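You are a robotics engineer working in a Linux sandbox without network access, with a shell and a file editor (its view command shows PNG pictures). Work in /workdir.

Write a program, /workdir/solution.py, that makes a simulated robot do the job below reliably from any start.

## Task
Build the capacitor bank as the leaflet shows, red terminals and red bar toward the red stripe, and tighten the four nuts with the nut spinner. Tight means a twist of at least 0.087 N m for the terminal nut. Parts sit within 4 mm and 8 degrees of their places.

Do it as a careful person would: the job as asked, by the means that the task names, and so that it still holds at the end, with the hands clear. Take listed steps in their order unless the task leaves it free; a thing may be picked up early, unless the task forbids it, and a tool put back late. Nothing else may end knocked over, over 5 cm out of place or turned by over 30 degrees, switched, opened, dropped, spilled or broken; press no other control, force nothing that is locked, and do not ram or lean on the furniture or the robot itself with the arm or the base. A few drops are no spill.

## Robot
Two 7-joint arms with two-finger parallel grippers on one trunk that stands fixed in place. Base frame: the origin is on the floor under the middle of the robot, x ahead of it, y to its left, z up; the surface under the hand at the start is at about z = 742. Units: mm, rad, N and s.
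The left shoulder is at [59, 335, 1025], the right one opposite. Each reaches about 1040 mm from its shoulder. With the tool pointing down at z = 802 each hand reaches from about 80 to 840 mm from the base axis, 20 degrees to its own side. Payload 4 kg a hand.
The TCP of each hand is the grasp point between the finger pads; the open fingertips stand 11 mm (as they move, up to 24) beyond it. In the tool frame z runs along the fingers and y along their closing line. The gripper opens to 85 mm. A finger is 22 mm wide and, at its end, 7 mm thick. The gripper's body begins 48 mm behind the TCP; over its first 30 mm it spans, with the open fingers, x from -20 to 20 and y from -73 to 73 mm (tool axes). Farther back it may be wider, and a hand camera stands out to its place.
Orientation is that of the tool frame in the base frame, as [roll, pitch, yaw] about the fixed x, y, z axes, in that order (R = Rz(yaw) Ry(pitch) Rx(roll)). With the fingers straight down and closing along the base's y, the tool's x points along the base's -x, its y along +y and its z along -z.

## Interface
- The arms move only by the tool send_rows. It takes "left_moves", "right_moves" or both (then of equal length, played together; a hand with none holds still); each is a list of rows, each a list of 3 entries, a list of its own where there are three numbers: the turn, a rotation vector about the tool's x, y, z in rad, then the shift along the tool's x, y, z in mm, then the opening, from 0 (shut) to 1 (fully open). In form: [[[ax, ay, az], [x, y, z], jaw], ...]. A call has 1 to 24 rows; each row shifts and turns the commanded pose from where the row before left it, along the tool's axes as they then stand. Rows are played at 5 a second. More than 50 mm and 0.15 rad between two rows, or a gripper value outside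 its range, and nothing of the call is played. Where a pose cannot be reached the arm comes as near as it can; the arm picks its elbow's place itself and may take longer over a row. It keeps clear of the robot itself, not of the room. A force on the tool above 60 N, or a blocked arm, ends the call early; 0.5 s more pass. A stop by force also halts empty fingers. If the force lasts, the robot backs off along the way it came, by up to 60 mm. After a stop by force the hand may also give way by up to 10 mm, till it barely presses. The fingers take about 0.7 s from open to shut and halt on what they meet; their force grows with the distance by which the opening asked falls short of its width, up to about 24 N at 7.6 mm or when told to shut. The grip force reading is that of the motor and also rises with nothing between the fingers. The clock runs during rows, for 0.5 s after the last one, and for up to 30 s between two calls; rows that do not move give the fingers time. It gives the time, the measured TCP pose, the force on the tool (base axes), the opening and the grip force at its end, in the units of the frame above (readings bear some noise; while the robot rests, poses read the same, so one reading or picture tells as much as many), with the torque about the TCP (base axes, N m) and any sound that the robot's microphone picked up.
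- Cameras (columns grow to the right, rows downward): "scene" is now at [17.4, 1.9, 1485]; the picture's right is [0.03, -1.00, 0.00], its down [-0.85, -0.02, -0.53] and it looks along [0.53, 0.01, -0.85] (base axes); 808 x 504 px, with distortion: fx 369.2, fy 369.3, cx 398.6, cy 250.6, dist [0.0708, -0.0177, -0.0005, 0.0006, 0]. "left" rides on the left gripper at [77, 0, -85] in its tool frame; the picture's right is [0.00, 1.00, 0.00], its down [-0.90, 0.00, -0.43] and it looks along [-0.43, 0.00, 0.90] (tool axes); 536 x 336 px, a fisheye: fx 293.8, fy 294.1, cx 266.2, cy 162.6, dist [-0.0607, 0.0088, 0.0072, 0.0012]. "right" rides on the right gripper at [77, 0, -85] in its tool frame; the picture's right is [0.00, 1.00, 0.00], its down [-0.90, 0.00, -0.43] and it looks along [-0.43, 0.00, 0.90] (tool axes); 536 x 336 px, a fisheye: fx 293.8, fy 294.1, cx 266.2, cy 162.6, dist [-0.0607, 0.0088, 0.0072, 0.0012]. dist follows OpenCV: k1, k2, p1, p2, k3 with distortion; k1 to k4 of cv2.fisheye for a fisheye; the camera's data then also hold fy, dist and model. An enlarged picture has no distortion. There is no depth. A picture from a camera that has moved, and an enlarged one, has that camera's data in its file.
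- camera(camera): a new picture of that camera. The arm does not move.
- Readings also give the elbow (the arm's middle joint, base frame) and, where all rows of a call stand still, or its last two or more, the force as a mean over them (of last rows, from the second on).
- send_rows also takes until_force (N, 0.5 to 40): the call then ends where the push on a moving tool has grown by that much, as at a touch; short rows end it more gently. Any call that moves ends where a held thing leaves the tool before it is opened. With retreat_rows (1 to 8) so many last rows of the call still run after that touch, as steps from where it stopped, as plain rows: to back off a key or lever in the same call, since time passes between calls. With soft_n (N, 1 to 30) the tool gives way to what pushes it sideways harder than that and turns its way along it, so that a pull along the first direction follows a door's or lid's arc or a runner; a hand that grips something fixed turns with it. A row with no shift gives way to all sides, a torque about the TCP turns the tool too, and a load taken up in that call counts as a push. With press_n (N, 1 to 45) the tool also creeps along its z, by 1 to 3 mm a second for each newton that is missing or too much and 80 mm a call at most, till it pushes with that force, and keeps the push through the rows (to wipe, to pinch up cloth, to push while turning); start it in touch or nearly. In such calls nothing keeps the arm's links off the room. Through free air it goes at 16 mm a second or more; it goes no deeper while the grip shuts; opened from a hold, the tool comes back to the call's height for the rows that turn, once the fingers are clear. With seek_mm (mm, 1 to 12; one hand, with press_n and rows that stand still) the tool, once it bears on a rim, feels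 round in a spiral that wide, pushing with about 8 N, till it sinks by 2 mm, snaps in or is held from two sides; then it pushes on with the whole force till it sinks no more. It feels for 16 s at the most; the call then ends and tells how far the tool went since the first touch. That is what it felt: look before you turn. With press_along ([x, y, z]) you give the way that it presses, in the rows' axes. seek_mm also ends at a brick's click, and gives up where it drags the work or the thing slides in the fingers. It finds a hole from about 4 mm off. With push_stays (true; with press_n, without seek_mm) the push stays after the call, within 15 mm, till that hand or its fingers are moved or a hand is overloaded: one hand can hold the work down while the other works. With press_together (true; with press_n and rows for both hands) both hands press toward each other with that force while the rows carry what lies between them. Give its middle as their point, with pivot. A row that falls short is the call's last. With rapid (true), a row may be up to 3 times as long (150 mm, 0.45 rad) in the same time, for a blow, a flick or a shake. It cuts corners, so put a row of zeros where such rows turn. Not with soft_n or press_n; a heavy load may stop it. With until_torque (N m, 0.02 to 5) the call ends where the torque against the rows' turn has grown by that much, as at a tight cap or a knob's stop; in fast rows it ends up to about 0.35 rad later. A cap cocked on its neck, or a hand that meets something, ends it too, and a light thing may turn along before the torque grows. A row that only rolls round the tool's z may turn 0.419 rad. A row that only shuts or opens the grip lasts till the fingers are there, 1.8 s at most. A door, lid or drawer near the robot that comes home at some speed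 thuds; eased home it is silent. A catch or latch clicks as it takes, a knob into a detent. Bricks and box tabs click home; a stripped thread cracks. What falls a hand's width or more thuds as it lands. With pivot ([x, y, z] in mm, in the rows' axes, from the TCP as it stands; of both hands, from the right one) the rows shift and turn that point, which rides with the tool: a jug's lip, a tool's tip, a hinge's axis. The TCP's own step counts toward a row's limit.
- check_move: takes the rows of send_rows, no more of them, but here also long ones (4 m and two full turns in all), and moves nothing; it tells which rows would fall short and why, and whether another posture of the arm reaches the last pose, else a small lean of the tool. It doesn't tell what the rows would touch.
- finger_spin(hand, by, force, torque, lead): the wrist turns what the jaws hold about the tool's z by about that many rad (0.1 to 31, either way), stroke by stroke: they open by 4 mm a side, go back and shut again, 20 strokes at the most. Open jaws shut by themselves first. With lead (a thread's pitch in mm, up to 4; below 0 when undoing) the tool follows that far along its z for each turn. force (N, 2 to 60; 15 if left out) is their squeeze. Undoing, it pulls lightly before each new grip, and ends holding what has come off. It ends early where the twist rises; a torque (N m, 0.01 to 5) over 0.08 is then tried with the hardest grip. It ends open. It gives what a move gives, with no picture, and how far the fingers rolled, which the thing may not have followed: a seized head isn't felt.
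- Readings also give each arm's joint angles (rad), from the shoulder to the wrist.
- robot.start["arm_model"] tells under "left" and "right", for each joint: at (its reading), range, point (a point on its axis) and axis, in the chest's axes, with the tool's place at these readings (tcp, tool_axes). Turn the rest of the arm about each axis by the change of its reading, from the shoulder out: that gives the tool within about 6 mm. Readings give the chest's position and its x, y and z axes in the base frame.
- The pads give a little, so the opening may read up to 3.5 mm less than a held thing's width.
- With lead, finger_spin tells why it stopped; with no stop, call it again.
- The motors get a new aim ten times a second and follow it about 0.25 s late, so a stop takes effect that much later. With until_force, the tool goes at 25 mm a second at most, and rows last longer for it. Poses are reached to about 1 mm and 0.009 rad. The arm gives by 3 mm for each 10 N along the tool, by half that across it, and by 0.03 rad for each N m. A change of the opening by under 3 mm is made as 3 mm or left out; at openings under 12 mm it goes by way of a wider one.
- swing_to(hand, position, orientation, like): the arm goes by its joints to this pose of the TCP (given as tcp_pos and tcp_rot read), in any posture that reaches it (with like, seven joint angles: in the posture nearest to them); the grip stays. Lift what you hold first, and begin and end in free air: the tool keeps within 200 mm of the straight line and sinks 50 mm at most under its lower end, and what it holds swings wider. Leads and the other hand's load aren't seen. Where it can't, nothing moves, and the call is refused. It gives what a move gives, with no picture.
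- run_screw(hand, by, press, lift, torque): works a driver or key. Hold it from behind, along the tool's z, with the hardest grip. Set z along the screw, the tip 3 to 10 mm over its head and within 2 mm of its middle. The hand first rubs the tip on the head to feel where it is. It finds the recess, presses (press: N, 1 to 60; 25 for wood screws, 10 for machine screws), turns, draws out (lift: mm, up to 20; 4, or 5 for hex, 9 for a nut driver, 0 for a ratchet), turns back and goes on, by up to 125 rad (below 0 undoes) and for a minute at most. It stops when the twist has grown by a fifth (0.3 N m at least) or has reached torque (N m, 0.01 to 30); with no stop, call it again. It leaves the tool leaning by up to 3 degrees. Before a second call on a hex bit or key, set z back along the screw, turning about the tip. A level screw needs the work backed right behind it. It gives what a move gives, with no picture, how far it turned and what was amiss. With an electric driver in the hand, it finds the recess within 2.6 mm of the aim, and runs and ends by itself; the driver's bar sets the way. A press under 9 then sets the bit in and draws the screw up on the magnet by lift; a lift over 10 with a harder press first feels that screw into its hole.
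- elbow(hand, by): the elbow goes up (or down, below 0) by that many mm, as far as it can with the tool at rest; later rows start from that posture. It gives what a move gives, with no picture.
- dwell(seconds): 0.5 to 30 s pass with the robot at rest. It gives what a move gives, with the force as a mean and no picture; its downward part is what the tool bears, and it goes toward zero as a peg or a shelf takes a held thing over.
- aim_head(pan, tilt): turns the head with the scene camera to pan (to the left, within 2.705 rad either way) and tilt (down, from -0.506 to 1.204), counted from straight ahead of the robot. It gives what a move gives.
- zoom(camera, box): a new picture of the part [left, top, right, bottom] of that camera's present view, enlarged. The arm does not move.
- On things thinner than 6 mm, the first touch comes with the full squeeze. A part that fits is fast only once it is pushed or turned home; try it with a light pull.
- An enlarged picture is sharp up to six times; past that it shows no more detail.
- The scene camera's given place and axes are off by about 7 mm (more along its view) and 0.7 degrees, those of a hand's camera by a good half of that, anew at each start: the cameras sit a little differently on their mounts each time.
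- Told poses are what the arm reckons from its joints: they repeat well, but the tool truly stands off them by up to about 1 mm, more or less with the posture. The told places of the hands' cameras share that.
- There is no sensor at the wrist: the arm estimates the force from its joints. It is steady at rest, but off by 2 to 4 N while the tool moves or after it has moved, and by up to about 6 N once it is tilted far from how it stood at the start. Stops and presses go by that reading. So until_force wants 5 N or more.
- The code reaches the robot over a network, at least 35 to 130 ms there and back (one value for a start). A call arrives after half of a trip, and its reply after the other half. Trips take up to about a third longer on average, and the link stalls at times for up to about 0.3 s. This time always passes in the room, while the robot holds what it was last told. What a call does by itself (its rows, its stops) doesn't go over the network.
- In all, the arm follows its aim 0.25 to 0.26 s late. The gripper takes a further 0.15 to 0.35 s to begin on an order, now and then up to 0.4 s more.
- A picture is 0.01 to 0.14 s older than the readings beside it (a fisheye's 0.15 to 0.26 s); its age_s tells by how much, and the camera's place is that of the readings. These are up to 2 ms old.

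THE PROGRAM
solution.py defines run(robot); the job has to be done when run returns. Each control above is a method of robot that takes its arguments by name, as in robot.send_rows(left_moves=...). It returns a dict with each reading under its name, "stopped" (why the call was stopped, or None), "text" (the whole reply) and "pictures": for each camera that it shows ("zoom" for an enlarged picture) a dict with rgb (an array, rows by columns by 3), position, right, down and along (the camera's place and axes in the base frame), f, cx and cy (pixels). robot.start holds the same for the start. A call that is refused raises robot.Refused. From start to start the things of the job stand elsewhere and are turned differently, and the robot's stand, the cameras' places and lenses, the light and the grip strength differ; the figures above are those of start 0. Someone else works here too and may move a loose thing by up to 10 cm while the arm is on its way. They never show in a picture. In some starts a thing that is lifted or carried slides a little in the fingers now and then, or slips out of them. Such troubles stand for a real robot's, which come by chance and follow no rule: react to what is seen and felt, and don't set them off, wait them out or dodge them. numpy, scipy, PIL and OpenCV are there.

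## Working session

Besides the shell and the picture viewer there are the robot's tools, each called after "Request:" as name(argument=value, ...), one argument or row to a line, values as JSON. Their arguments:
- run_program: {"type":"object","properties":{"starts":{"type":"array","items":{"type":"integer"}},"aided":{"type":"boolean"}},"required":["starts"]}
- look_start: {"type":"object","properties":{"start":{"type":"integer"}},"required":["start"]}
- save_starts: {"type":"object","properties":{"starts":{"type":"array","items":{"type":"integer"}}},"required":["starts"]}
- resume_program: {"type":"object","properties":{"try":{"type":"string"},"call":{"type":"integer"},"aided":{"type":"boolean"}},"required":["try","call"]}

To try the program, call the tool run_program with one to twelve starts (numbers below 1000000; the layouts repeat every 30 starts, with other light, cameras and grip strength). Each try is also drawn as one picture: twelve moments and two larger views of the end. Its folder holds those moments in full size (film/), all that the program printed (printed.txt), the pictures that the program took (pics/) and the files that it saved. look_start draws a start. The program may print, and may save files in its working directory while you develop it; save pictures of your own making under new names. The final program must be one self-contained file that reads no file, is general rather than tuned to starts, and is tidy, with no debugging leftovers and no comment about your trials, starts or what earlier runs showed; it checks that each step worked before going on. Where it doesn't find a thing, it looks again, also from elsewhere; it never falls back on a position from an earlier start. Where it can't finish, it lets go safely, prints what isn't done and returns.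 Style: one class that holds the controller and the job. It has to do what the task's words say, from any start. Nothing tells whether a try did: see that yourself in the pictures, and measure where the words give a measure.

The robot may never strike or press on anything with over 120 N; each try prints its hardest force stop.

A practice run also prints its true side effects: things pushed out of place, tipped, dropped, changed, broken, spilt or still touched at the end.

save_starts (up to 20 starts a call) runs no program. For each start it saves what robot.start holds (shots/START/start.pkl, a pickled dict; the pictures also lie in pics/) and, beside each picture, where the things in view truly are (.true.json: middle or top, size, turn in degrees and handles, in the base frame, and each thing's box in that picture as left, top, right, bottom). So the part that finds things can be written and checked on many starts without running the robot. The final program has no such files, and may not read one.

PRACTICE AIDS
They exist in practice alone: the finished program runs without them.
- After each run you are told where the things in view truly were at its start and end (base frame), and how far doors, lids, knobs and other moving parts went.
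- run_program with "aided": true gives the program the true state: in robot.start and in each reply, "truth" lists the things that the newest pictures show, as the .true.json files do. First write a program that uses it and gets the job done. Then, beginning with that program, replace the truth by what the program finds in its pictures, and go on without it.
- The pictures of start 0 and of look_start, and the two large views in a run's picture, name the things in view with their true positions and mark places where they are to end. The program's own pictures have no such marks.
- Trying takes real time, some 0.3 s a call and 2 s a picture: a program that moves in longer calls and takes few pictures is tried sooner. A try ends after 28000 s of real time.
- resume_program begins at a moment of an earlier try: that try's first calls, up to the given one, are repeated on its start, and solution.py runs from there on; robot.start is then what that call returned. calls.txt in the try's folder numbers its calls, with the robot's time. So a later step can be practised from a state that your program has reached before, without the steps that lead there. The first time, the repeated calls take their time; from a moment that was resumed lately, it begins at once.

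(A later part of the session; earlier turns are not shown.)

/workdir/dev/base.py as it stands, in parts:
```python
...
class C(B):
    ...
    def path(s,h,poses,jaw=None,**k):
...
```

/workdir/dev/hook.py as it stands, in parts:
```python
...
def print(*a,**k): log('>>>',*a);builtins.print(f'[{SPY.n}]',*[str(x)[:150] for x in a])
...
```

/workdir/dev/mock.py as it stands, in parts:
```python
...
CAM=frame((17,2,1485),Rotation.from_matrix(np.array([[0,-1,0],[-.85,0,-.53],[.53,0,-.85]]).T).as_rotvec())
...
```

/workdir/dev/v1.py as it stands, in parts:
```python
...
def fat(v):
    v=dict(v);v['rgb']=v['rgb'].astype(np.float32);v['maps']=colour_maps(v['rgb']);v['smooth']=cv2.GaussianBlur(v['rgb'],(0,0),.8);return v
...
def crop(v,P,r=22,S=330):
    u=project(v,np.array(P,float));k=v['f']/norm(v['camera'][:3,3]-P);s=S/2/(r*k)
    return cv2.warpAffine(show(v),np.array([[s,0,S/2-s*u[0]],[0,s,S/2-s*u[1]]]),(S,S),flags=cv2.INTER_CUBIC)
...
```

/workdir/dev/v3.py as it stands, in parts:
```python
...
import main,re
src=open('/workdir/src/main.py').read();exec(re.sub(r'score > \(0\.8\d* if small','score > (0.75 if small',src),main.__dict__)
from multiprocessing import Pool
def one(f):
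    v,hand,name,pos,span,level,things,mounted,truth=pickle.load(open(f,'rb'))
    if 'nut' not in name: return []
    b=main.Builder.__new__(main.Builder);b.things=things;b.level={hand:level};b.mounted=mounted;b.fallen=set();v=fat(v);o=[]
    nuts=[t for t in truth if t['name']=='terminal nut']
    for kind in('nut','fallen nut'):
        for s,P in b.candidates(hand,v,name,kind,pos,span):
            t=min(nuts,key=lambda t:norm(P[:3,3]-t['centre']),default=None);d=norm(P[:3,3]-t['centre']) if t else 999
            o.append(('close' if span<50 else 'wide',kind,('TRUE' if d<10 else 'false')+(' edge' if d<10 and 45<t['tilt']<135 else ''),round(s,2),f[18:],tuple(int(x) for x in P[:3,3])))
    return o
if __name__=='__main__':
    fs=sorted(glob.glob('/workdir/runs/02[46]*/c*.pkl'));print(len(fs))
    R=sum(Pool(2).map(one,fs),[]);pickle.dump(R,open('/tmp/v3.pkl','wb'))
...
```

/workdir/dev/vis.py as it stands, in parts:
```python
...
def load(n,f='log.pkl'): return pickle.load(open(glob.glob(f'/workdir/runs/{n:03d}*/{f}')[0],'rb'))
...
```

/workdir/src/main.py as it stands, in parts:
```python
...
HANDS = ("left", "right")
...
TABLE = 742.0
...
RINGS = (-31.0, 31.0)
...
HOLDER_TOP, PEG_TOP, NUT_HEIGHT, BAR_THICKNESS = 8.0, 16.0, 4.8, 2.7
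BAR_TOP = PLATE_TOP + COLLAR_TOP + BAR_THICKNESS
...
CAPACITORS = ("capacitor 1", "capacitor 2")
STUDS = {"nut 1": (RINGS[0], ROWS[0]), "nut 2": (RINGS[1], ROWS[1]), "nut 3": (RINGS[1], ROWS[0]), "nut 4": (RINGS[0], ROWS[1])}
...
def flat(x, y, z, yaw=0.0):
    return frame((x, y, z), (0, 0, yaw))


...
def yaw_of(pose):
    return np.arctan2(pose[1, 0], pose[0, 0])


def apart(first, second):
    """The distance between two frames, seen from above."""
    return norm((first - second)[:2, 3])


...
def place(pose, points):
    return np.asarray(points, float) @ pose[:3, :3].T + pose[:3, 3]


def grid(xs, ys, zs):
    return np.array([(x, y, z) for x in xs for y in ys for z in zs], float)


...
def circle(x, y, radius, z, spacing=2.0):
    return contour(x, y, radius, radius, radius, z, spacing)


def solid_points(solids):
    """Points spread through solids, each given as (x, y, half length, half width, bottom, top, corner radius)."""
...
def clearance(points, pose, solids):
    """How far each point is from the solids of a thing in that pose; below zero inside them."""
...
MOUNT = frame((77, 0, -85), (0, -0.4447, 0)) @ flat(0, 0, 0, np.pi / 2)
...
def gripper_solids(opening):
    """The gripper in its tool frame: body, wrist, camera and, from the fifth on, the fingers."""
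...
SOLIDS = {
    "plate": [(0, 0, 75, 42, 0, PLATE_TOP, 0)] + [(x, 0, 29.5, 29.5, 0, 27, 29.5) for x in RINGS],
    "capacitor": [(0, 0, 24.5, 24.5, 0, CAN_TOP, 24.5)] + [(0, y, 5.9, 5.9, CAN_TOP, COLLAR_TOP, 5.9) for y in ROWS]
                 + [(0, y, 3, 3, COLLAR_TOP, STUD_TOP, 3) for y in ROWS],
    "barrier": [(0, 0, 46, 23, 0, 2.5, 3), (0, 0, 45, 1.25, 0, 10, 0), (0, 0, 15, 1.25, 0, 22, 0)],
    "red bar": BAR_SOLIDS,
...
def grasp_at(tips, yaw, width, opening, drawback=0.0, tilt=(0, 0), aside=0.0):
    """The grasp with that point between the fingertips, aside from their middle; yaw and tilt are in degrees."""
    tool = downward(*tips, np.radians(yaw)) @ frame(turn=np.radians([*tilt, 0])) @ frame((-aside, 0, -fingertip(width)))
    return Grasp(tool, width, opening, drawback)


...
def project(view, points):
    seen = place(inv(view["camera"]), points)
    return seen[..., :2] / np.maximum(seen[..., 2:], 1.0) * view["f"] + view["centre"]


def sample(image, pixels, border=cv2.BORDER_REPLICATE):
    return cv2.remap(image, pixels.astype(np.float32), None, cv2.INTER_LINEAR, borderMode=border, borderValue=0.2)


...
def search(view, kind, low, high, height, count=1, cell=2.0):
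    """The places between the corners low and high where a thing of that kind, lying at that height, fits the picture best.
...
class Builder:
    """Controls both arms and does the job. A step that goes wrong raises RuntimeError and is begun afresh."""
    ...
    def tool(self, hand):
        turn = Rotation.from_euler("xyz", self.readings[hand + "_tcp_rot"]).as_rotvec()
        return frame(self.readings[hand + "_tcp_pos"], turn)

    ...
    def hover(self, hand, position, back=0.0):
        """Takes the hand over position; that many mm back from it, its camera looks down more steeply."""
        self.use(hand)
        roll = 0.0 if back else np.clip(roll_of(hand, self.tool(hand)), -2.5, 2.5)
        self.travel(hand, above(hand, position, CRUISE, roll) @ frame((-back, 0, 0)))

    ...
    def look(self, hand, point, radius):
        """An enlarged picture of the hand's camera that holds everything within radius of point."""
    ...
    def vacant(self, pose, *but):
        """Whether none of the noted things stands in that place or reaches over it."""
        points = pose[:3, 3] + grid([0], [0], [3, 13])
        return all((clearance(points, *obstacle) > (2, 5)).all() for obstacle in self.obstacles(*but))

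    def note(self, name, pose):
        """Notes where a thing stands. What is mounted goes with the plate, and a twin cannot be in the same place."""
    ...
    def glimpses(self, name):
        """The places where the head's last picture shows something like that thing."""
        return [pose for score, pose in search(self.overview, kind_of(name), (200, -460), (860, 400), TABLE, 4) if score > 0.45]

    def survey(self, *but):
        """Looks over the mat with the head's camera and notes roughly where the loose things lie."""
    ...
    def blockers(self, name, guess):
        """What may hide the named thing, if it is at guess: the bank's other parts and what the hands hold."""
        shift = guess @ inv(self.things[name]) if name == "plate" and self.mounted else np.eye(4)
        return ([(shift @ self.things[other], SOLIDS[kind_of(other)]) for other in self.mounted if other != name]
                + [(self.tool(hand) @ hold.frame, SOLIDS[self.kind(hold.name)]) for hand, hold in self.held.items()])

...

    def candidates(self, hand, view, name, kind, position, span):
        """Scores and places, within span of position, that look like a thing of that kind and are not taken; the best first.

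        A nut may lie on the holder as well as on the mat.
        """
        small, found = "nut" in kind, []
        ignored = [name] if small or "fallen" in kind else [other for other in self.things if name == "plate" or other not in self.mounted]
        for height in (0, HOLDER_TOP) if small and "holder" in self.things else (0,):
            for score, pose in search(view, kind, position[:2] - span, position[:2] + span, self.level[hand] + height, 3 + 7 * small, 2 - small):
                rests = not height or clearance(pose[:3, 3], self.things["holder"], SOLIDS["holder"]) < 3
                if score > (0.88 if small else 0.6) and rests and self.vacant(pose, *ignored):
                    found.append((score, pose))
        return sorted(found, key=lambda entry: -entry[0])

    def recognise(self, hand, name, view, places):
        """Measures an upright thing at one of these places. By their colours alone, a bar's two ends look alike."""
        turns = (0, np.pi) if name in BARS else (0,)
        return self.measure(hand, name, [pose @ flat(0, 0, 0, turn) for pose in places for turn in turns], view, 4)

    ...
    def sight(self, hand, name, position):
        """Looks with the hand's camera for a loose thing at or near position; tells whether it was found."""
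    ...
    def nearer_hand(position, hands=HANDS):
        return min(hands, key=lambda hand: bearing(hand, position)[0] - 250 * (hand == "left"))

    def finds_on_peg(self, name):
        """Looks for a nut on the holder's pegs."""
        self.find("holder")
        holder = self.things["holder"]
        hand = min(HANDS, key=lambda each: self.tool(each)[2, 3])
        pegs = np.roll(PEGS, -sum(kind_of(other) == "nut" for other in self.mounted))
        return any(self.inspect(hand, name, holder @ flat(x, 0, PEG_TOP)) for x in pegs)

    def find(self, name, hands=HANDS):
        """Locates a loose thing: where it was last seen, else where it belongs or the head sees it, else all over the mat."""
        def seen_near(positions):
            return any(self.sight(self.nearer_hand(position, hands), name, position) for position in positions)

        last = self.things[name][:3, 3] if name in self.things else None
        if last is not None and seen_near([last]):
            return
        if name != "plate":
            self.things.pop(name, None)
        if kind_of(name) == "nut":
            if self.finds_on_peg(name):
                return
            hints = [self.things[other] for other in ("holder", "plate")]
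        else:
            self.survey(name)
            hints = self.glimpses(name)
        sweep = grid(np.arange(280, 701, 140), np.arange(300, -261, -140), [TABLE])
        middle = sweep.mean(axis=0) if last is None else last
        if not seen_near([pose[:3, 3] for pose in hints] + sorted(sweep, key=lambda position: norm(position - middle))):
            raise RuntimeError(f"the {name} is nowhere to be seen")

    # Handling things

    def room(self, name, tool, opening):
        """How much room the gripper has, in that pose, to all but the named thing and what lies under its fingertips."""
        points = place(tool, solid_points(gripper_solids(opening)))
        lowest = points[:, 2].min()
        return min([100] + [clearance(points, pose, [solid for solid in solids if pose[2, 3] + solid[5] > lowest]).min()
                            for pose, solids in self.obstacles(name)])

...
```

View /tmp/r.png

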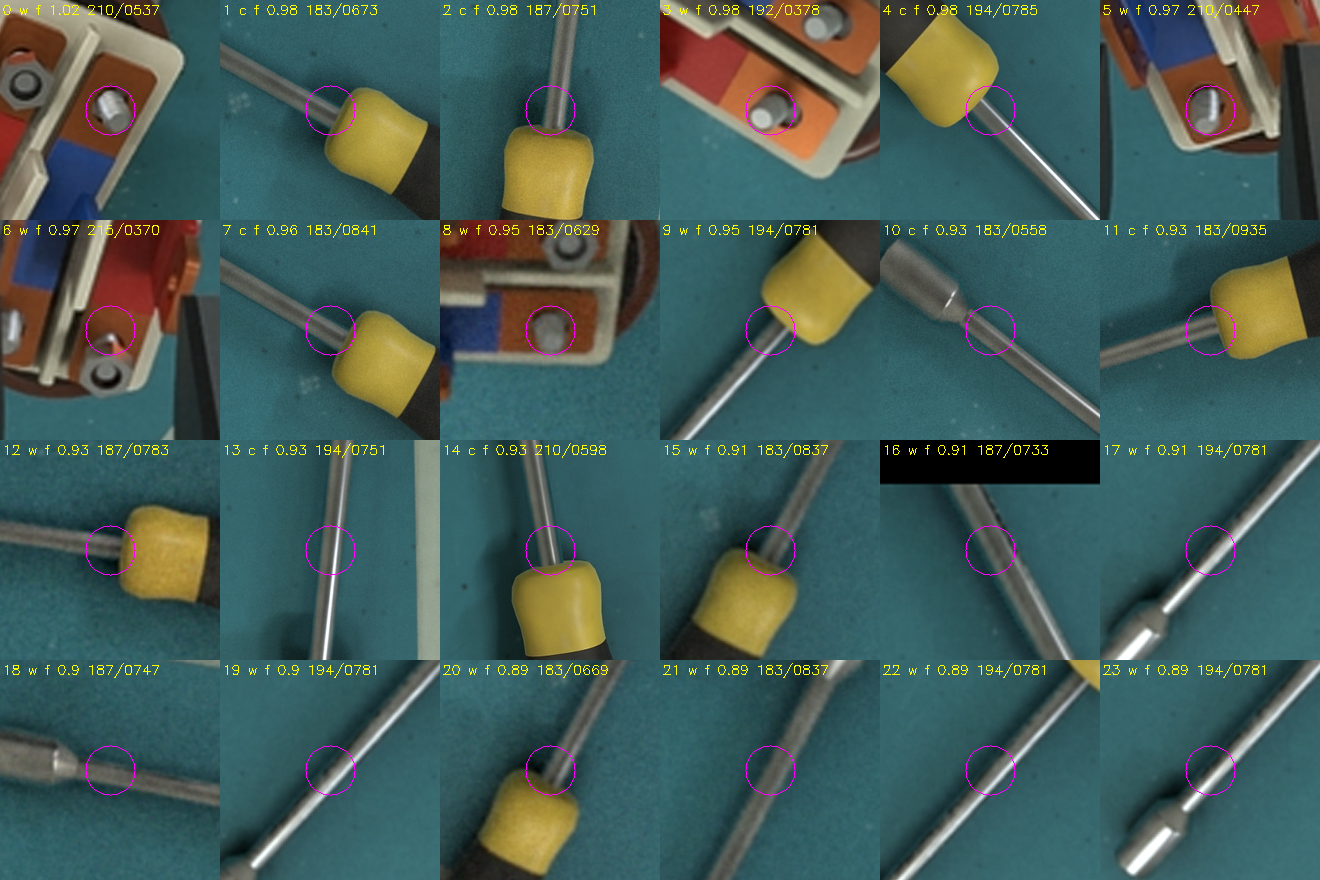

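```bash
cd /workdir && grep -n "survey" runs/026_start183/log.txt | cut -c1-330 | head -12; grep -n "truth" runs/026_start183/log.txt | cut -c1-400 | sed -n 3,5p; cat dev/mock.py | head -150
```

```text
2:[6 t24 r36] survey plate -> None leaflet(690,28|-94) holder(462,-6|-76) spinner(366,-266|4) barrier(572,-180|-12) red bar(430,-152|-100) blue bar(330,-10|-168) capacitor 1(330,-90|-152) capacitor 2(360,208|0) 
14:[62 t133 r202] survey -> None plate(542,169|158) leaflet(690,28|-94) holder(462,-6|-76) spinner(366,-266|4) barrier(572,-180|-12) red bar(430,-152|-100) blue bar(330,-10|-168) capacitor 1(330,-90|-152) capacitor 2(360,208|0) 
16:[64 t139 r219] survey -> None plate(542,169|158) leaflet(694,20|-94) holder(468,-14|-76) spinner(368,-274|4) barrier(576,-190|-12) red bar(434,-160|-100) blue bar(336,-20|-168) capacitor 1(364,198|0) capacitor 2(336,-100|-152) 
287:[525 t815 r1438] survey nut 4 holder -> None plate(542,169|158) holder(467,-15|-74) nut 4(459,-269|0) leaflet(694,20|-94) spinner(368,-274|4) 
293:[540 t852 r1495] survey nut 4 holder -> None plate(542,169|158) holder(467,-15|-74) leaflet(694,20|-94) 
306:[562 t904 r1565] survey nut 4 holder -> None plate(542,169|158) holder(467,-15|-74) nut 4(398,-144|0) leaflet(694,20|-94) spinner(302,-142|0) 
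312:[576 t949 r1642] survey nut 4 holder -> None plate(542,169|158) holder(467,-15|-74) leaflet(694,20|-94) 
387:[677 t1104 r1853] survey nut 4 holder -> None plate(542,169|158) holder(467,-15|-75) nut 4(305,-147|0) leaflet(694,20|-94) spinner(296,-146|0) 
426:[725 t1188 r2007] survey nut 4 holder -> None plate(542,169|159) holder(467,-15|-74) nut 4(365,-148|0) leaflet(694,20|-94) spinner(296,-146|0) 
432:[740 t1235 r2084] survey nut 4 holder -> None plate(542,169|159) holder(467,-15|-74) leaflet(694,20|-94) 
508:[845 t1391 r2331] survey nut 4 holder -> None plate(542,169|158) holder(467,-15|-75) nut 4(333,-154|0) leaflet(694,20|-94) spinner(316,-152|0) 
522:[861 t1443 r2427] survey nut 4 holder -> None plate(542,169|158) holder(467,-15|-75) nut 4(414,-154|0) leaflet(694,20|-94) spinner(316,-152|0) 
17:        truth plate(543,170,756|159,0) capacitor(338,-100,790|-147,0) capacitor(366,200,790|-5,0) barrier(578,-191,753|168,0) red bar(436,-162,755|81,0) blue bar(336,-18,755|-165,0) nut(452,45,760|-75,0) nut(463,5,760|-75,0) nut(474,-36,760|-75,0) nut(485,-76,760|-75,0)
288:        truth plate(543,170,756|159,0) capacitor(514,181,795|158,0) capacitor(571,159,795|155,0) barrier(543,170,838|159,0) red bar(547,180,846|159,0) blue bar(538,160,846|-21,0) nut(576,169,842|8,0) nut(509,171,843|-175,0) nut(518,191,842|-112,180) nut(484,-76,759|-60,17)
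294:        truth plate(543,170,756|159,0) capacitor(514,181,795|158,0) capacitor(571,159,795|155,0) barrier(543,170,838|159,0) red bar(547,180,846|159,0) blue bar(538,160,846|-21,0) nut(576,169,842|8,0) nut(509,171,843|-175,0) nut(518,191,842|-112,180) nut(484,-76,759|-60,17) spinner(404,-404,1170|-112,1)
# kinematic mock of the world: exercises the job's logic, with slips and falls, without pictures
import sys,traceback,collections
sys.path[:0]=['/workdir/src','/workdir/dev']
import main,lay,warnings;warnings.simplefilter('ignore')
from main import *
KN={'capacitor clamp plate':'plate','brown stud capacitor':'capacitor','cream insulating barrier':'barrier','red bus bar':'red bar','blue bus bar':'blue bar','wooden peg holder':'holder','nut spinner':'spinner','capacitor bank leaflet':'leaflet'}
class Refused(Exception): pass
class O:
    def __init__(s,kind,pose): s.kind=kind;s.pose=pose;s.fallen=False;s.on=False;s.gap=None
    k=property(lambda s:'fallen '*s.fallen+s.kind)
class R:
    Refused=Refused
    def __init__(s,layout,seed,slip,shake=0):
        s.rng=np.random.default_rng(seed);s.slip=slip;s.o=[];s.log=collections.Counter();s.t=0
        for t in lay.things(layout):
            if t['name'] in KN:
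                k=KN[t['name']];T=flat(*t['centre'][:2],742,np.radians(t['yaw']))
                if k=='leaflet': T=T@flat(0,-96,0)
                elif k=='spinner': T=T@flat(-19.5,0,0)
                elif shake and k!='holder' and k!='plate': T=T@flat(0,0,0,s.rng.uniform(-3.14,3.14))
                elif shake and k=='plate': T=T@flat(0,0,0,s.rng.uniform(-3.14,3.14))
                s.o.append(O(k,T@lying(k)))
        s.plate=s.one('plate').pose;s.home=s.one('spinner').pose.copy()
        s.o+=[O('nut',s.one('holder').pose@flat(x,0,PEG_TOP,s.rng.uniform(0,6))) for x in PEGS]
        s.T={'left':downward(478,259,1083,np.pi),'right':downward(440,-135,1050,np.pi)};s.w={h:85. for h in HANDS};s.has={};s.n=0;s.tw=0;s.start=s.rd()
        L=dict(cx=266,cy=162,f=293,dist=[0],rgb=np.zeros((336,536,3)));s.start['pictures']=dict(left=L,right=L,scene=L)
    def one(s,k): return next(o for o in s.o if o.kind==k)
    def rd(s,stop=None):
        s.n+=1;r={'stopped':stop}
        if s.n>12000: raise SystemError('endless')
        for h in HANDS:
            r[h+'_tcp_pos']=s.T[h][:3,3]+s.rng.normal(size=3)*.05;r[h+'_tcp_rot']=Rotation.from_matrix(s.T[h][:3,:3]).as_euler('xyz');r[h+'_width']=s.w[h];r[h+'_wrist_torque']=[0,0,s.tw+s.rng.normal()*.07]
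        return r
    def seats(s,o):
        P=s.plate
        return {'capacitor':[P@flat(x,0,5) for x in RINGS],'barrier':[P@flat(0,0,85)],'red bar':[P@flat(0,-11,90.3)],'blue bar':[P@flat(0,11,90.3)],'nut':[P@flat(*xy,100) for xy in STUDS.values()]}.get(o.kind,[])
    def seat(s,o): return next((S for S in s.seats(o) if apart(S,o.pose)<2.5 and not o.fallen),None)
    def nut_under(s,o):
        tip=place(o.pose,SPINNER_TIP);return next((n for n in s.o if n.kind=='nut' and n.on and norm(n.pose[:2,3]-tip[:2])<2.2 and tip[2]<848),None)
    def depth(s,o):
        if o.kind=='spinner' and s.nut_under(o): return 835.2-place(o.pose,SPINNER_TIP)[2]
        if o.kind=='spinner' and norm(place(o.pose,SPINNER_TIP)[:2]-place(s.plate,(0,-16.2,0))[:2])<5: return 859.5-place(o.pose,SPINNER_TIP)[2]
        if o.kind=='spinner' and any(n.kind=='nut' and n.on and norm(n.pose[:2,3]-place(o.pose,SPINNER_TIP)[:2])<8 for n in s.o): return 841-place(o.pose,SPINNER_TIP)[2]
        S=s.seat(o)
        return S[2,3]-o.pose[2,3] if S is not None else 742-place(o.pose,solid_points(SOLIDS[o.k]))[:,2].min()+(0 if o.kind!='spinner' else -3)
    def land(s,o,dropped):
        S=s.seat(o)
        if S is not None and (o.pose[2,3]-S[2,3]<4 or s.rng.random()<.5 and o.kind!='nut'):
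            o.pose=flat(*S[:3,3],yaw_of(o.pose));o.on=True;o.gap=5 if o.gap is None else o.gap;return
        if o.fallen and not dropped: o.fallen=bool(abs(o.pose[2,2])>.95)
        elif dropped and o.kind!='spinner': o.fallen=s.rng.random()<.4
        p=o.pose[:2,3].copy();yaw=yaw_of(o.pose)+(s.rng.normal()*.5 if dropped else 0);sc=10 if dropped else 0
        for i in range(400):
            q=p+s.rng.normal(size=2)*(sc+i*.5);T=flat(*q,742,yaw)@lying(o.kind)
            if min(clearance(place(T,solid_points(SOLIDS[o.k])),x.pose,SOLIDS[x.k]).min() for x in s.o if x is not o and all(x is not y[0] for y in s.has.values()))>1: break
        if i and not dropped: s.log['put on something: '+o.kind]+=1
        o.pose=T
    def jaws(s,h,want):
        if h in s.has:
            if want>s.w[h]:
                o,rel=s.has.pop(h)
                if rel is not None and not any(x[0] is o for x in s.has.values()): s.land(o,False)
                s.w[h]=want
            return
        if want<s.w[h]-3 and want<1:
            for o in s.o:
                if o.on:
                    if o.kind=='nut' and norm((o.pose-s.T[h])[:2,3])<4 and s.T[h][2,3]<875: s.has[h]=o,None;s.w[h]=10.1;return
                    if o.kind=='capacitor' and apart(o.pose,s.T[h])<4 and s.T[h][2,3]<850: s.has[h]=o,None;s.w[h]=50;return
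                    continue
                for g in GRASPS.get(o.k,[])+MAKESHIFT_GRASPS.get(o.k,[])+(DRIVING_GRASPS if o.kind=='spinner' else []):
                    d=inv(o.pose@g.frame)@s.T[h]
                    if norm(d[:3,3])<4 and (norm(turn_of(d))<.15 or o.kind=='spinner' and abs(norm(turn_of(d))-np.pi)<.15): s.has[h]=o,inv(s.T[h])@o.pose;s.w[h]=g.width;return
        s.w[h]=want
    def put(s,h,T):
        old=s.T[h];s.T[h]=T;spin=wrap(yaw_of(old)-yaw_of(T))
        if h in s.has:
            o,rel=s.has[h]
            if rel is not None: o.pose=T@rel
            elif o.kind=='capacitor': s.turn_cap(o,-spin)
            n=o.kind=='spinner' and s.nut_under(o)
            if n and place(o.pose,SPINNER_TIP)[2]<838 and spin>0:
                n.gap-=spin/2/np.pi;s.tw=max(0,-n.gap*2*np.pi*.25);n.pose[2,3]=835+max(n.gap,0)
                if s.tw>.1: s.turn_cap(min((c for c in s.o if c.kind=='capacitor'),key=lambda c:apart(c.pose,n.pose)),-.004)
            elif not n or spin<-.1: s.tw=0
    def turn_cap(s,c,a):
        D=c.pose@flat(0,0,0,a)@inv(c.pose)
        for o in s.o:
            if o.on and o.kind=='nut' and apart(o.pose,c.pose)<15: o.pose=D@o.pose
        c.pose=D@c.pose
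    def check(s,h):
        T=s.T[h];who=' '.join(f.name for f in traceback.extract_stack() if f.filename.endswith('main.py') and f.name not in('work','attempt','call','play','follow','move'))
        if posture(h,T)[0]>734 or posture(h,T)[0]<240: s.log[f'span {who}']+=1
        P=place(T,solid_points(gripper_solids(s.w[h])))
        if P[:,2].min()<742: s.log['table '+who]+=1
        mine=s.has.get(h,[None])[0]
        for o in s.o:
            if o is not mine and 'hand_over' not in who and norm(o.pose[:2,3]-T[:2,3])<330 and clearance(P,o.pose,SOLIDS[o.k]).min()<-1: s.log[f'hit {o.k}: {who}']+=1
        g=other_hand(h)
        if clearance(P,s.T[g],gripper_solids(s.w[g])).min()<3: s.log['other hand '+who]+=1
    def slips(s,h):
        if h in s.has and s.has[h][1] is not None and len(s.has)==1 and s.rng.random()<s.slip*(.15 if s.has[h][0].kind=='spinner' else 1):
            o,_=s.has.pop(h);s.land(o,True);s.w[h]=0;s.log['slip']+=1;return f'stopped in row 1 ({h} hand): the held thing left the tool'
    def send_rows(s,left_moves=None,right_moves=None,**opt):
        h,rows=('left',left_moves) if left_moves else('right',right_moves);assert 1<=len(rows)<=24
        stop=None;s.t+=.6+.2*len(rows)*(2 if opt else 1);C=s.T[h].copy()
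        for i,(a,t,j) in enumerate(rows):
            assert norm(t)<=50 and 0<=j<=1 and(norm(a)<=.15 or norm(a[:2])<.02 and norm(t)<2 and norm(a)<.419),(a,t)
            s.jaws(h,j*85);C=C@frame(t,a);s.put(h,C)
            o,rel=s.has.get(h,(None,None))
            if rel is not None and len(s.has)==1:
                d=s.depth(o)
                if 'press_n' in opt and abs(d)<20 or 'until_force' in opt and d>0:
                    C=lifted(C,d);s.put(h,C)
                    if 'until_force' in opt: stop='touch';break
            if 'until_torque' in opt and s.tw>.15: stop='torque';break
            if i%3==0 or i==len(rows)-1: s.check(h)
            if not opt and norm(t)>2 and i==len(rows)//2:
                stop=s.slips(h)
                if stop: break
        return s.rd(stop)
    def swing_to(s,hand,position,orientation,like):
        assert np.isfinite(like).all()
        s.t+=3;s.put(hand,frame(position,Rotation.from_euler('xyz',orientation).as_rotvec()));s.check(hand);return s.rd(s.slips(hand))
    def dwell(s,seconds): s.t+=seconds+.2;return s.rd()
    def aim_head(s,**a): s.t+=1;return s.rd()
CAM=frame((17,2,1485),Rotation.from_matrix(np.array([[0,-1,0],[-.85,0,-.53],[.53,0,-.85]]).T).as_rotvec())
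class B(Builder):
    def zoom(s,camera,box):
        s.robot.log['pictures']+=1
        return dict(camera=CAM,f=369,centre=(400,250),maps={'mat':np.ones((504,808),np.float32)})
def search(view,kind,low,high,height,count=1,cell=2.):
    f=[(.9,frame((*r.rng.normal(size=2)*1.5,0))@o.pose) for o in r.o if o.k==kind and (o.pose[:2,3]>low).all() and (o.pose[:2,3]<high).all() and abs(o.pose[2,3]-lying(kind)[2,3]-height)<(7 if kind!='nut' else 3)]
    return (f+[(.1,flat(*low,height))]*count)[:count]
def locate(views,kind,guess,spread,wide,axes,blockers=()):
    cands=[o.pose for o in r.o if o.k==kind] if kind!='stud' else [c.pose@flat(0,y,96) for c in r.o if c.kind=='capacitor' and c.on for y in ROWS]
    sym={'nut':6,'stud':360,'barrier':2,'holder':2}.get(kind,1)
    for P in cands:
        if norm((P-guess)[:3,3])<max(6,3*max(wide[:3])):
            if kind=='spinner': return (P if abs(guess[2,2])<.9 or wide[3] else flat(*P[:3,3],yaw_of(P))@frame(turn=(0,.038,0))),.95
            P=min((P@flat(0,0,0,2*np.pi*i/sym) for i in range(sym)),key=lambda Q:norm(turn_of(inv(guess)@Q)))
            if norm(turn_of(inv(guess)@P))<.6: return P.copy(),.95
    return guess,.3
main.rise_between=lambda *a:0;main.search=search;main.locate=locate;main.fit=lambda v,k,g,*a,**kw:(g,.9,np.eye(4))
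if __name__=='__main__':
    slip=float(sys.argv[1]);shake=int(sys.argv[2])
    for seed in map(int,sys.argv[3:]):
        r=R(seed%15,seed,slip,shake);b=B(r);print('---',seed)
        main.print=lambda *a:None if 'slipped' in str(a) or 'is built' in str(a) else print(*a)
        try: b.work()
```

```bash
cd /workdir && python3 - <<'E'
import re
s=open('src/main.py').read()
old=s[s.index('    def find(self, name, hands=HANDS):'):s.index('    # Handling things')]
new='''    def finds_on_bank(self, name):
        """Looks from straight above for a loose nut on the bars, between their studs."""
        plate = self.things["plate"]
        top = flat(*self.things["barrier"][:2, 3], plate[2, 3] + BAR_TOP, yaw_of(plate))
        hand = self.nearer_hand(top[:3, 3])
        self.hover(hand, top[:3, 3], MOUNT[0, 3])
        view = self.look(hand, top[:3, 3], 60)
        spots = grid(np.arange(-21, 22), np.r_[-14:-7, 8:15], [0])
        disc = np.vstack([circle(0, 0, radius, NUT_HEIGHT, 1)[0] for radius in (2, 4)])
        greyness = sample(view["maps"]["grey"], project(view, place(top, spots[:, None] + disc))).mean(axis=1)
        pose = top @ flat(*spots[greyness.argmax()])
        if greyness.max() > 0.5 and not self.recognise(hand, name, view, [pose]):
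            self.note(name, pose)
            self.fallen.add(name)
        return name in self.things

    def seen_near(self, name, poses, hands=HANDS):
        return any(self.sight(self.nearer_hand(pose[:3, 3], hands), name, pose[:3, 3]) for pose in poses)

    def sweep(self, name, hints, last, hands=HANDS):
        """Looks for a thing at the hinted places, and then all over the mat, outward from its last places if there are any."""
        spots = [flat(*spot) for spot in grid(np.arange(280, 701, 140), np.arange(300, -261, -140), [TABLE])]
        middle = last[0] if last else np.mean(spots, axis=0)
        if not self.seen_near(name, hints + sorted(spots, key=lambda spot: apart(spot, middle)), hands):
            raise RuntimeError(f"the {name} is nowhere to be seen")

    def find_nut(self, name):
        """Locates a loose nut. Before it is sought off the pegs, the spinner is measured, since its steel looks the same."""
        last = [self.things.pop(name)] if name in self.things else []
        if last or not self.finds_on_peg(name):
            self.find("spinner")
            if not (self.seen_near(name, last) or self.finds_on_bank(name) or self.finds_on_peg(name)):
                self.sweep(name, [self.things["holder"], self.things["plate"]], last)

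    def find(self, name, hands=HANDS):
        """Locates a loose thing: where it was last seen, else where the head sees it, else anywhere on the mat."""
        last = [self.things[name]] if name in self.things else []
        if name in STUDS:
            self.find_nut(name)
        elif not self.seen_near(name, last, hands):
            if name != "plate":
                self.things.pop(name, None)
            self.survey(name)
            self.sweep(name, self.glimpses(name), last, hands)

'''
s=s.replace(old,new)
s=s.replace('outward from its last places if there are any','outward from its last place if it has one')
old=s[s.index('    def candidates(self'):s.index('    def recognise(self')]
new='''    def in_sight(self, view, name, pose):
        """Whether no part of the bank stands between the camera and that place."""
        line = np.linspace(pose[:3, 3], view["camera"][:3, 3], 100)
        return all(clearance(line, *blocker).min() > 0.5 for blocker in self.blockers(name, pose))

    def candidates(self, hand, view, name, kind, position, span):
        """Scores and places, within span of position, that look like a thing of that kind and are not taken; the best first.

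        A nut may lie on the holder as well as on the mat.
        """
        small, found = "nut" in kind, []
        ignored = [name] if small or "fallen" in kind else [other for other in self.things if name == "plate" or other not in self.mounted]
        for height in (0, HOLDER_TOP) if small and "holder" in self.things else (0,):
            for score, pose in search(view, kind, position[:2] - span, position[:2] + span, self.level[hand] + height, 3 + 7 * small, 2 - small):
                rests = not height or clearance(pose[:3, 3], self.things["holder"], SOLIDS["holder"]) < 3
                likely = score > 0.85 and self.in_sight(view, name, pose) if small else score > 0.6
                if likely and rests and self.vacant(pose, *ignored):
                    found.append((score, pose))
        return sorted(found, key=lambda entry: -entry[0])

'''
s=s.replace(old,new)
open('src/main.py','w').write(s)
m=open('dev/mock.py').read()
m=m.replace("return dict(camera=CAM,f=369,centre=(400,250),maps={'mat':np.ones((504,808),np.float32)})","return dict(camera=CAM if camera=='scene' else s.tool(camera)@MOUNT,f=369,centre=(400,250),smooth=None,maps={'mat':np.ones((504,808),np.float32),'grey':np.zeros((504,808),np.float32)})")
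open('dev/mock.py','w').write(m)
E
cat > dev/v10.py <<'E'
# greyness on the bars in saved views from nearly above
import sys,pickle,glob;sys.path[:0]=['/workdir/src','/workdir/dev']
from v1 import *
out=[];ims=[]
for f in sorted(glob.glob('/workdir/runs/02[46]*/c*.pkl')):
    v,hand,name,pos,span,level,things,mounted,truth=pickle.load(open(f,'rb'))
    if 'blue bar' not in mounted: continue
    plate=things['plate'];top=flat(*things['barrier'][:2,3],plate[2,3]+BAR_TOP,yaw_of(plate))
    d=v['camera'][:3,3]-top[:3,3];ang=np.degrees(np.arctan2(norm(d[:2]),d[2]))
    u=project(v,place(top,grid([-40,40],[-20,20],[0])))
    if ang>22 or (u<0).any() or (u>v['rgb'].shape[1::-1]).any(): continue
    v=fat(v)
    spots=grid(np.arange(-21,22),np.r_[-14:-7,8:15],[0]);disc=np.vstack([circle(0,0,r,NUT_HEIGHT,1)[0] for r in(2,4)])
    g=sample(v['maps']['grey'],project(v,place(top,spots[:,None]+disc))).mean(axis=1)
    print(f[14:],round(ang),round(float(g.max()),2),spots[g.argmax()])
    if len(ims)<12: 
        im=crop(v,top[:3,3],55,300);cv2.putText(im,f'{f[23:26]}/{f[-8:-4]} {g.max():.2f}',(2,14),0,.5,(0,255,255),1);ims.append(im)
ims+=[np.zeros_like(ims[0])]*(12-len(ims))
cv2.imwrite('/tmp/r.png',np.vstack([np.hstack(ims[i:i+4]) for i in range(0,12,4)]))
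E
python3 dev/v10.py
```

```text
024_start181/c0479.pkl 20 0.26 [ 3. 12.  0.]
024_start181/c0538.pkl 22 0.3 [ 5. 10.  0.]
024_start181/c0600.pkl 21 0.29 [-6. 10.  0.]
024_start181/c0652.pkl 20 0.28 [ 3. 12.  0.]
024_start181/c0711.pkl 21 0.31 [ 5. 10.  0.]
024_start181/c0763.pkl 20 0.28 [ 3. 12.  0.]
024_start181/c0824.pkl 22 0.26 [-6. 10.  0.]
024_start181/c0876.pkl 20 0.26 [-8. 11.  0.]
024_start181/c0941.pkl 21 0.29 [ 5. 10.  0.]
024_start181/c1003.pkl 21 0.28 [ 5. 10.  0.]
024_start181/c1055.pkl 20 0.26 [ 3. 12.  0.]
024_start181/c1116.pkl 21 0.3 [-6. 10.  0.]
024_start181/c1168.pkl 20 0.24 [-8. 10.  0.]
024_start183/c1112.pkl 21 0.77 [-15.   8.   0.]
024_start183/c1266.pkl 21 0.74 [-16.   8.   0.]
024_start183/c1358.pkl 21 0.76 [-16.   8.   0.]
024_start189/c1145.pkl 20 0.86 [-21.  -8.   0.]
026_start183/c0479.pkl 21 0.3 [-16.  14.   0.]
026_start183/c0629.pkl 21 0.28 [16. 14.  0.]
026_start183/c0705.pkl 21 0.31 [-16.  14.   0.]
026_start183/c0797.pkl 21 0.28 [-11.   8.   0.]
026_start183/c0907.pkl 21 0.25 [-16.  14.   0.]
026_start187/c0585.pkl 21 0.33 [ 3. 13.  0.]
026_start187/c0633.pkl 21 0.34 [ 3. 13.  0.]
026_start187/c0681.pkl 21 0.33 [ 3. 13.  0.]
026_start192/c0549.pkl 20 0.28 [ 7. 10.  0.]
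026_start193/c0299.pkl 12 0.3 [-3. 14.  0.]
026_start193/c0579.pkl 21 0.36 [ 0. 14.  0.]
026_start193/c0583.pkl 13 0.29 [-3. 14.  0.]
026_start193/c0635.pkl 22 0.38 [ 0. 14.  0.]
026_start193/c0683.pkl 21 0.37 [ 0. 14.  0.]
026_start193/c0723.pkl 22 0.35 [ 0. 14.  0.]
026_start193/c0763.pkl 22 0.36 [ 0. 14.  0.]
026_start193/c0819.pkl 21 0.33 [ 0. 14.  0.]
026_start193/c0867.pkl 21 0.39 [ 0. 14.  0.]
026_start194/c0302.pkl 11 0.19 [17.  8.  0.]
026_start194/c0538.pkl 20 0.19 [21. 12.  0.]
026_start194/c0574.pkl 21 0.2 [-14.   8.   0.]
026_start194/c0661.pkl 21 0.19 [-17.   8.   0.]
026_start210/c0533.pkl 21 0.42 [18. -8.  0.]
```

```bash
cd /workdir && cat > dev/v11.py <<'E'
import sys,pickle,glob;sys.path[:0]=['/workdir/src','/workdir/dev']
from v1 import *
ims=[]
for r in '024_start183/c1112 024_start189/c1145 026_start193/c0867 026_start193/c0583 026_start194/c0302 026_start210/c0533 026_start187/c0633 024_start181/c0711'.split():
    v,hand,name,pos,span,level,things,mounted,truth=pickle.load(open('/workdir/runs/'+r+'.pkl','rb'))
    plate=things['plate'];top=flat(*things['barrier'][:2,3],plate[2,3]+BAR_TOP,yaw_of(plate));v=fat(v)
    a=crop(v,top[:3,3],55,330);w=dict(v);w['rgb']=np.repeat(v['maps']['grey'][...,None],3,2)*2.5;b=crop(w,top[:3,3],55,330)
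    cv2.putText(a,r,(2,14),0,.5,(0,255,255),1);ims+=[a,b]
    print(r,[(place(inv(top),t['centre']).round(),t['tilt']) for t in truth if t['name']=='terminal nut'])
cv2.imwrite('/tmp/r.png',np.vstack([np.hstack(ims[i:i+4]) for i in range(0,16,4)]))
E
python3 dev/v11.py
```

```text
024_start183/c1112 [(array([-25., -17.,  27.]), 0), (array([37.,  1., 27.]), 0), (array([ 36., -20.,  27.]), 0), (array([-24.,   4.,  32.]), 0)]
024_start189/c1145 [(array([-23., -13.,  27.]), 0), (array([40.,  7., 27.]), 0), (array([ 37., -15.,  27.]), 0), (array([-23.,  10.,  32.]), 0)]
026_start193/c0867 [(array([-156.,  223.,  -87.]), 107), (array([-31., -11.,   8.]), 0), (array([32., 11.,  8.]), 0), (array([ 31., -10.,   8.]), 0)]
026_start193/c0583 [(array([-156.,  223.,  -87.]), 107), (array([-31., -11.,   8.]), 0), (array([32., 11.,  8.]), 0), (array([ 31., -10.,   8.]), 0)]
026_start194/c0302 [(array([ -0.,  26., -86.]), 0), (array([-64., 301., -75.]), 0), (array([-25., 315., -75.]), 0), (array([ 15., 329., -75.]), 0)]
026_start210/c0533 [(array([ 30., -10.,   7.]), 0), (array([18., -6.,  2.]), 180), (array([33., 12.,  7.]), 0), (array([-30., -10.,   7.]), 0)]
026_start187/c0633 [(array([-31., -11.,   6.]), 0), (array([33., 10.,  6.]), 0), (array([ 32., -13.,   6.]), 0)]
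024_start181/c0711 [(array([-32., -12.,   8.]), 0), (array([32., 10.,  8.]), 0), (array([230., 307., -87.]), 90), (array([ 31., -12.,   8.]), 0)]
```

View /tmp/r.png

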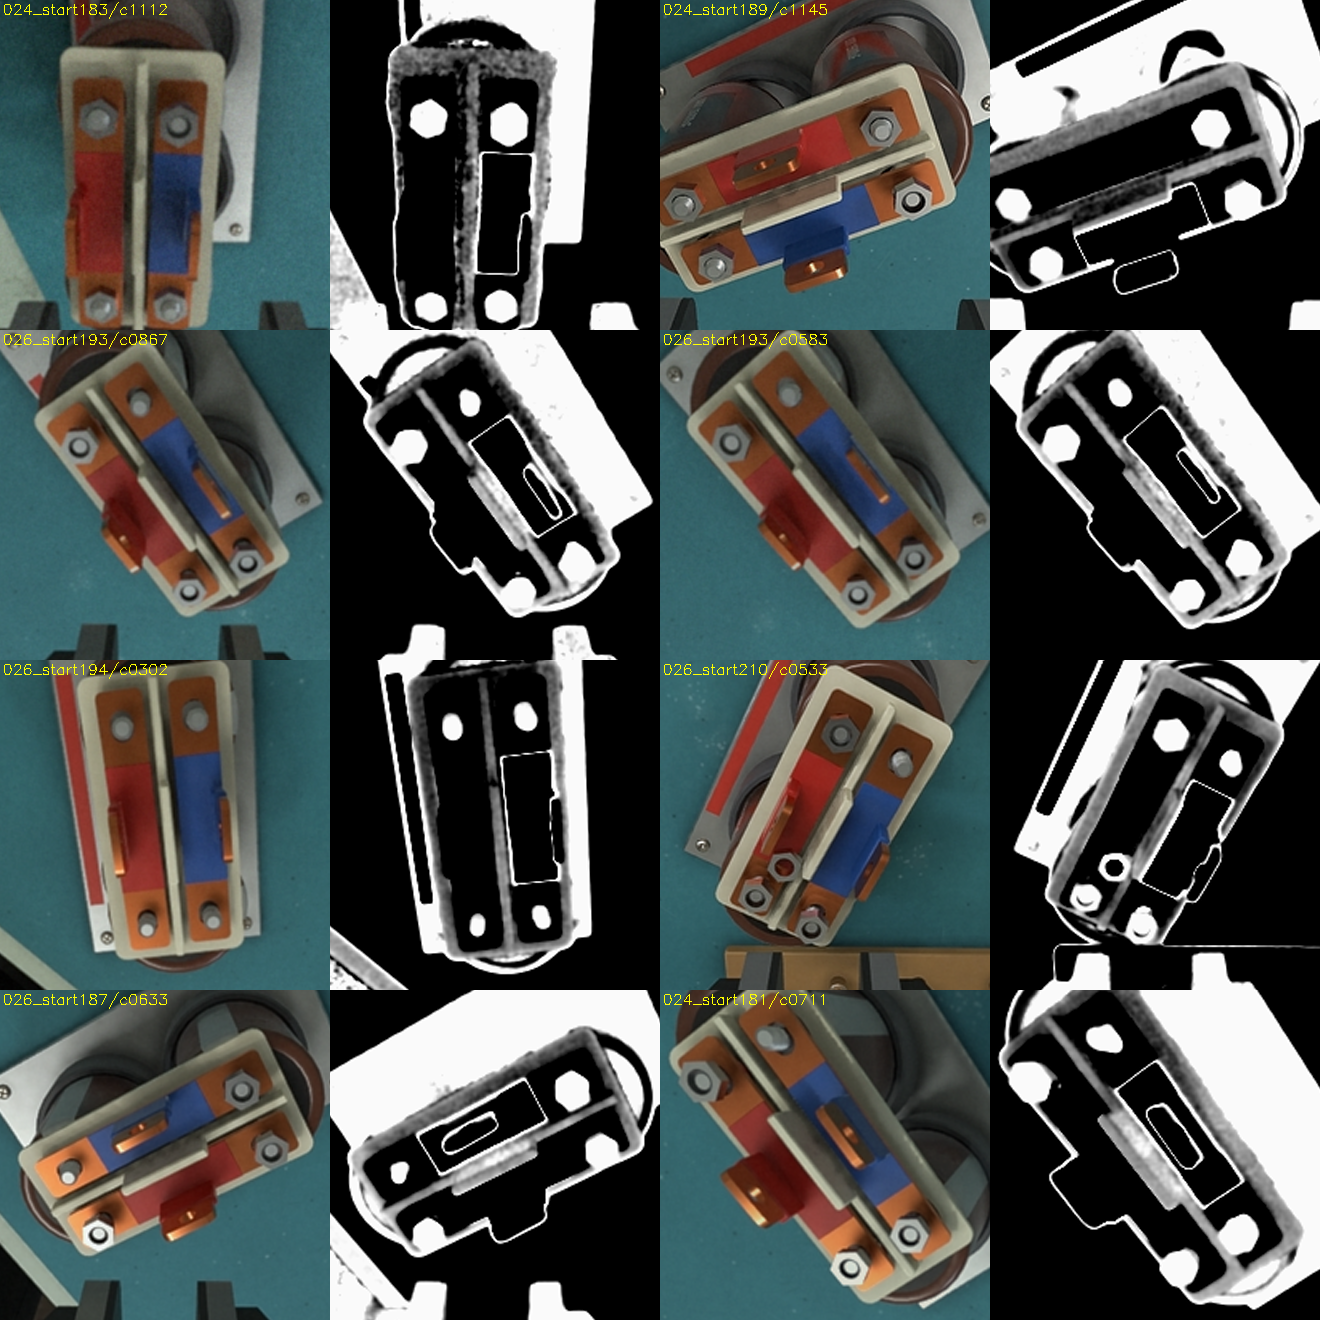

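```bash
cd /workdir && cat > dev/v12.py <<'E'
import sys,pickle,glob;sys.path[:0]=['/workdir/src','/workdir/dev']
from v1 import *
import main
from multiprocessing import Pool
def build(nuts):
    b=Builder.__new__(Builder);b.fallen=set();b.misses=Counter();P=flat(480,60,742,0.3)
    b.things={'plate':P,'barrier':P@flat(0,0,85),'red bar':P@flat(0,-11,90.3),'blue bar':P@flat(0,11,90.3,np.pi)}
    for c,x in zip(CAPACITORS,RINGS): b.things[c]=P@flat(x,0,5)
    for n in nuts: b.things[n]=P@flat(*STUDS[n],99)
    return b,P
def one(a):
    nuts,x,y,z=a
    b,P=build(nuts);pose=P@flat(x,y,z);r=[]
    for tilt in(0,30,45):
        gs=[grasp_at((0,0,2.3 if not tilt else 1.2),yaw,10,14,tilt=(0,-np.sign(aside)*tilt*SG),aside=aside) for aside in((range(-9,10,3)) if not tilt else(-10,10)) for yaw in range(0,360,10)]
        r.append(max(min(b.room('x',pose@g.frame,14),b.room('x',pose@g.frame,10)) for g in gs))
    return a,np.round(r,1)
g=grasp_at((0,0,1.2),0,10,14,tilt=(0,-30),aside=10);SG=1 if place(g.frame,solid_points(gripper_solids(10)))[:,2].min()>0 else -1;print(SG)
if __name__=='__main__':
    A=[(n,x,y,93) for n in((),tuple(STUDS)) for x in(8,14,18,21) for y in(-7.5,-12)]+[((),0,26,5),((),0,33,5),((),60,25,5),((),66,0,5)]
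    for a,r in Pool(2).map(one,A): print(len(a[0]),a[1:],r)
E
time python3 dev/v12.py
```

```text
1
0 (8, -7.5, 93) [-0.8 -0.8 -0.8]
0 (8, -12, 93) [-0.6 -1.  -1. ]
0 (14, -7.5, 93) [-0.5 -0.7 -0.7]
0 (14, -12, 93) [-0.6 -0.8 -1. ]
0 (18, -7.5, 93) [ 0.3 -0.7 -0.6]
0 (18, -12, 93) [ 0.6 -0.8 -0.4]
0 (21, -7.5, 93) [ 0.3 -0.7 -0.6]
0 (21, -12, 93) [ 0.6 -0.6 -0.3]
4 (8, -7.5, 93) [-0.8 -0.8 -0.8]
4 (8, -12, 93) [-0.9 -1.  -1. ]
4 (14, -7.5, 93) [-0.8 -0.8 -0.7]
4 (14, -12, 93) [-0.8 -1.1 -1. ]
4 (18, -7.5, 93) [-0.7 -0.8 -0.7]
4 (18, -12, 93) [-0.6 -1.  -1.1]
4 (21, -7.5, 93) [-0.4 -0.8 -1.2]
4 (21, -12, 93) [-0.6 -1.  -1.1]
0 (0, 26, 5) [ -9.4 -10.3  -7.4]
0 (0, 33, 5) [-2.5 -6.7 -4.1]
0 (60, 25, 5) [ 2.8 -8.9 -5.6]
0 (66, 0, 5) [ -0.5 -10.3  -7.4]
real	0m28.028s
user	0m52.957s
sys	0m0.052s
```

```bash
cd /workdir && python3 - <<'E'
s=open('src/main.py').read()
old=s[s.index('        spots = grid(np.arange(-21, 22)'):s.index('        return name in self.things\n')]
new='''        spots = grid(np.arange(-21, 22), np.r_[-14:-6, 7:15], [0])
        greyness = np.max([sample(view["maps"]["grey"] ** 2, project(view, place(top, spots[:, None] + ring))).mean(axis=1)
                           for ring, _ in (circle(0, 0, radius, NUT_HEIGHT, 0.7) for radius in (1.8, 4))], axis=0)
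        pose = top @ flat(*spots[greyness.argmax()])
        if greyness.max() > 0.75 and not self.recognise(hand, name, view, [pose]):
            self.note(name, pose)
            self.fallen.add(name)
'''
s=s.replace(old,new)
open('src/main.py','w').write(s)
v=open('dev/v10.py').read()
v=v.replace("np.r_[-14:-7,8:15]","np.r_[-14:-6,7:15]").replace("g=sample(v['maps']['grey'],project(v,place(top,spots[:,None]+disc))).mean(axis=1)","g=np.max([sample(v['maps']['grey']**2,project(v,place(top,spots[:,None]+circle(0,0,r,NUT_HEIGHT,.7)[0]))).mean(axis=1) for r in(1.8,4)],axis=0)").replace("ang>22","ang>24")
open('dev/v10.py','w').write(v)
E
python3 dev/v10.py | sort -k3 -n -r | head -24; grep -h "fit nut" runs/026*/log.txt | head -3; grep -h "fit stud" runs/026*/log.txt | head -2
```

```text
024_start189/c1145.pkl 20 1.0 [-21.  -9.   0.]
024_start183/c1358.pkl 21 1.0 [-19.   7.   0.]
024_start183/c1266.pkl 21 1.0 [-18.   7.   0.]
024_start183/c1112.pkl 21 1.0 [-18.   7.   0.]
026_start210/c0533.pkl 21 0.8 [18. -7.  0.]
026_start193/c0819.pkl 21 0.58 [14. 14.  0.]
026_start193/c0683.pkl 21 0.58 [15. 14.  0.]
026_start193/c0579.pkl 21 0.58 [15. 14.  0.]
026_start193/c0763.pkl 22 0.57 [15. 14.  0.]
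026_start193/c0867.pkl 21 0.52 [15. 14.  0.]
026_start193/c0723.pkl 22 0.52 [15. 14.  0.]
026_start193/c0635.pkl 22 0.51 [-2. 14.  0.]
026_start187/c0633.pkl 21 0.47 [ 5. 13.  0.]
024_start181/c0763.pkl 20 0.47 [ 5. 13.  0.]
026_start183/c0479.pkl 21 0.45 [-16.  14.   0.]
026_start192/c0549.pkl 20 0.44 [-6. 13.  0.]
026_start183/c0797.pkl 21 0.44 [-12.   7.   0.]
026_start183/c0705.pkl 21 0.44 [-16.  14.   0.]
024_start181/c0479.pkl 20 0.44 [ 5. 13.  0.]
024_start181/c1116.pkl 21 0.43 [ 7. 12.  0.]
026_start187/c0585.pkl 21 0.42 [-14.   7.   0.]
026_start183/c0629.pkl 21 0.41 [16. 14.  0.]
024_start181/c1168.pkl 20 0.41 [ 5. 13.  0.]
024_start181/c0711.pkl 21 0.41 [-8. 12.  0.]
   [255] fit nut q=1.00 (551.0 64.7 758.0 | 0.0 0.0 -83.4) d=(0.0 0.2 0.0 | 0.0 0.0 0.1) T:nut(551,65,760|-84,0)
   [260] fit nut q=1.00 (551.4 65.9 758.0 | 0.0 0.0 -83.8) d=(-1.2 0.5 0.0 | 0.0 0.0 -0.3) T:nut(551,65,760|-84,0)
   [268] fit nut q=1.00 (551.5 66.1 780.1 | -0.2 -0.2 -83.5) d=(-0.5 0.1 -0.2 | 0.0 0.0 0.1) T:nut(551,66,781|-84,0)
   [272] fit stud q=1.00 (400.0 107.2 842.1 | 0.0 0.0 -100.2) d=(-0.7 0.1 0.0 | 0.0 0.0 0.0) 
   [319] fit stud q=0.95 (409.7 43.1 842.1 | 0.0 0.0 -100.2) d=(-1.3 -1.0 0.0 | 0.0 0.0 0.0) 
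```

```bash
cd /workdir/dev && sed -n 150,175p mock.py; time (timeout 560 python3 -u mock.py 0 0 1 > /tmp/m1.txt 2>&1 & timeout 560 python3 -u mock.py 0.05 1 5 > /tmp/m2.txt 2>&1; wait); cut -c1-260 /tmp/m1.txt /tmp/m2.txt
```

```text
        try: b.work()
        except Exception as e: print('EXC',repr(e),[(f.name,f.lineno) for f in traceback.extract_tb(e.__traceback__)][2:])
        print('calls',r.n,'t',round(r.t),'on',sum(o.on for o in r.o),'gaps',[round(float(o.gap),2) for o in r.o if o.kind=='nut' and o.gap is not None],'spinner %.0f'%apart(r.one('spinner').pose,r.home),'caps',[round(np.degrees(yaw_of(inv(r.plate)@o.pose))) for o in r.o if o.kind=='capacitor'],dict(r.log))
--- 1
calls 844 t 1704 on 9 gaps [-0.18, -0.18, -0.18, -0.18] spinner 0 caps [-3, -3] {'pictures': 192}
--- 5
calls 1130 t 2306 on 9 gaps [-0.2, -0.18, -0.18, -0.18] spinner 0 caps [-2, -3] {'pictures': 246, 'slip': 8, 'span clear_hands': 2, 'span clear_hands park travel': 1}
real	0m49.767s
user	1m10.899s
sys	0m0.407s
```

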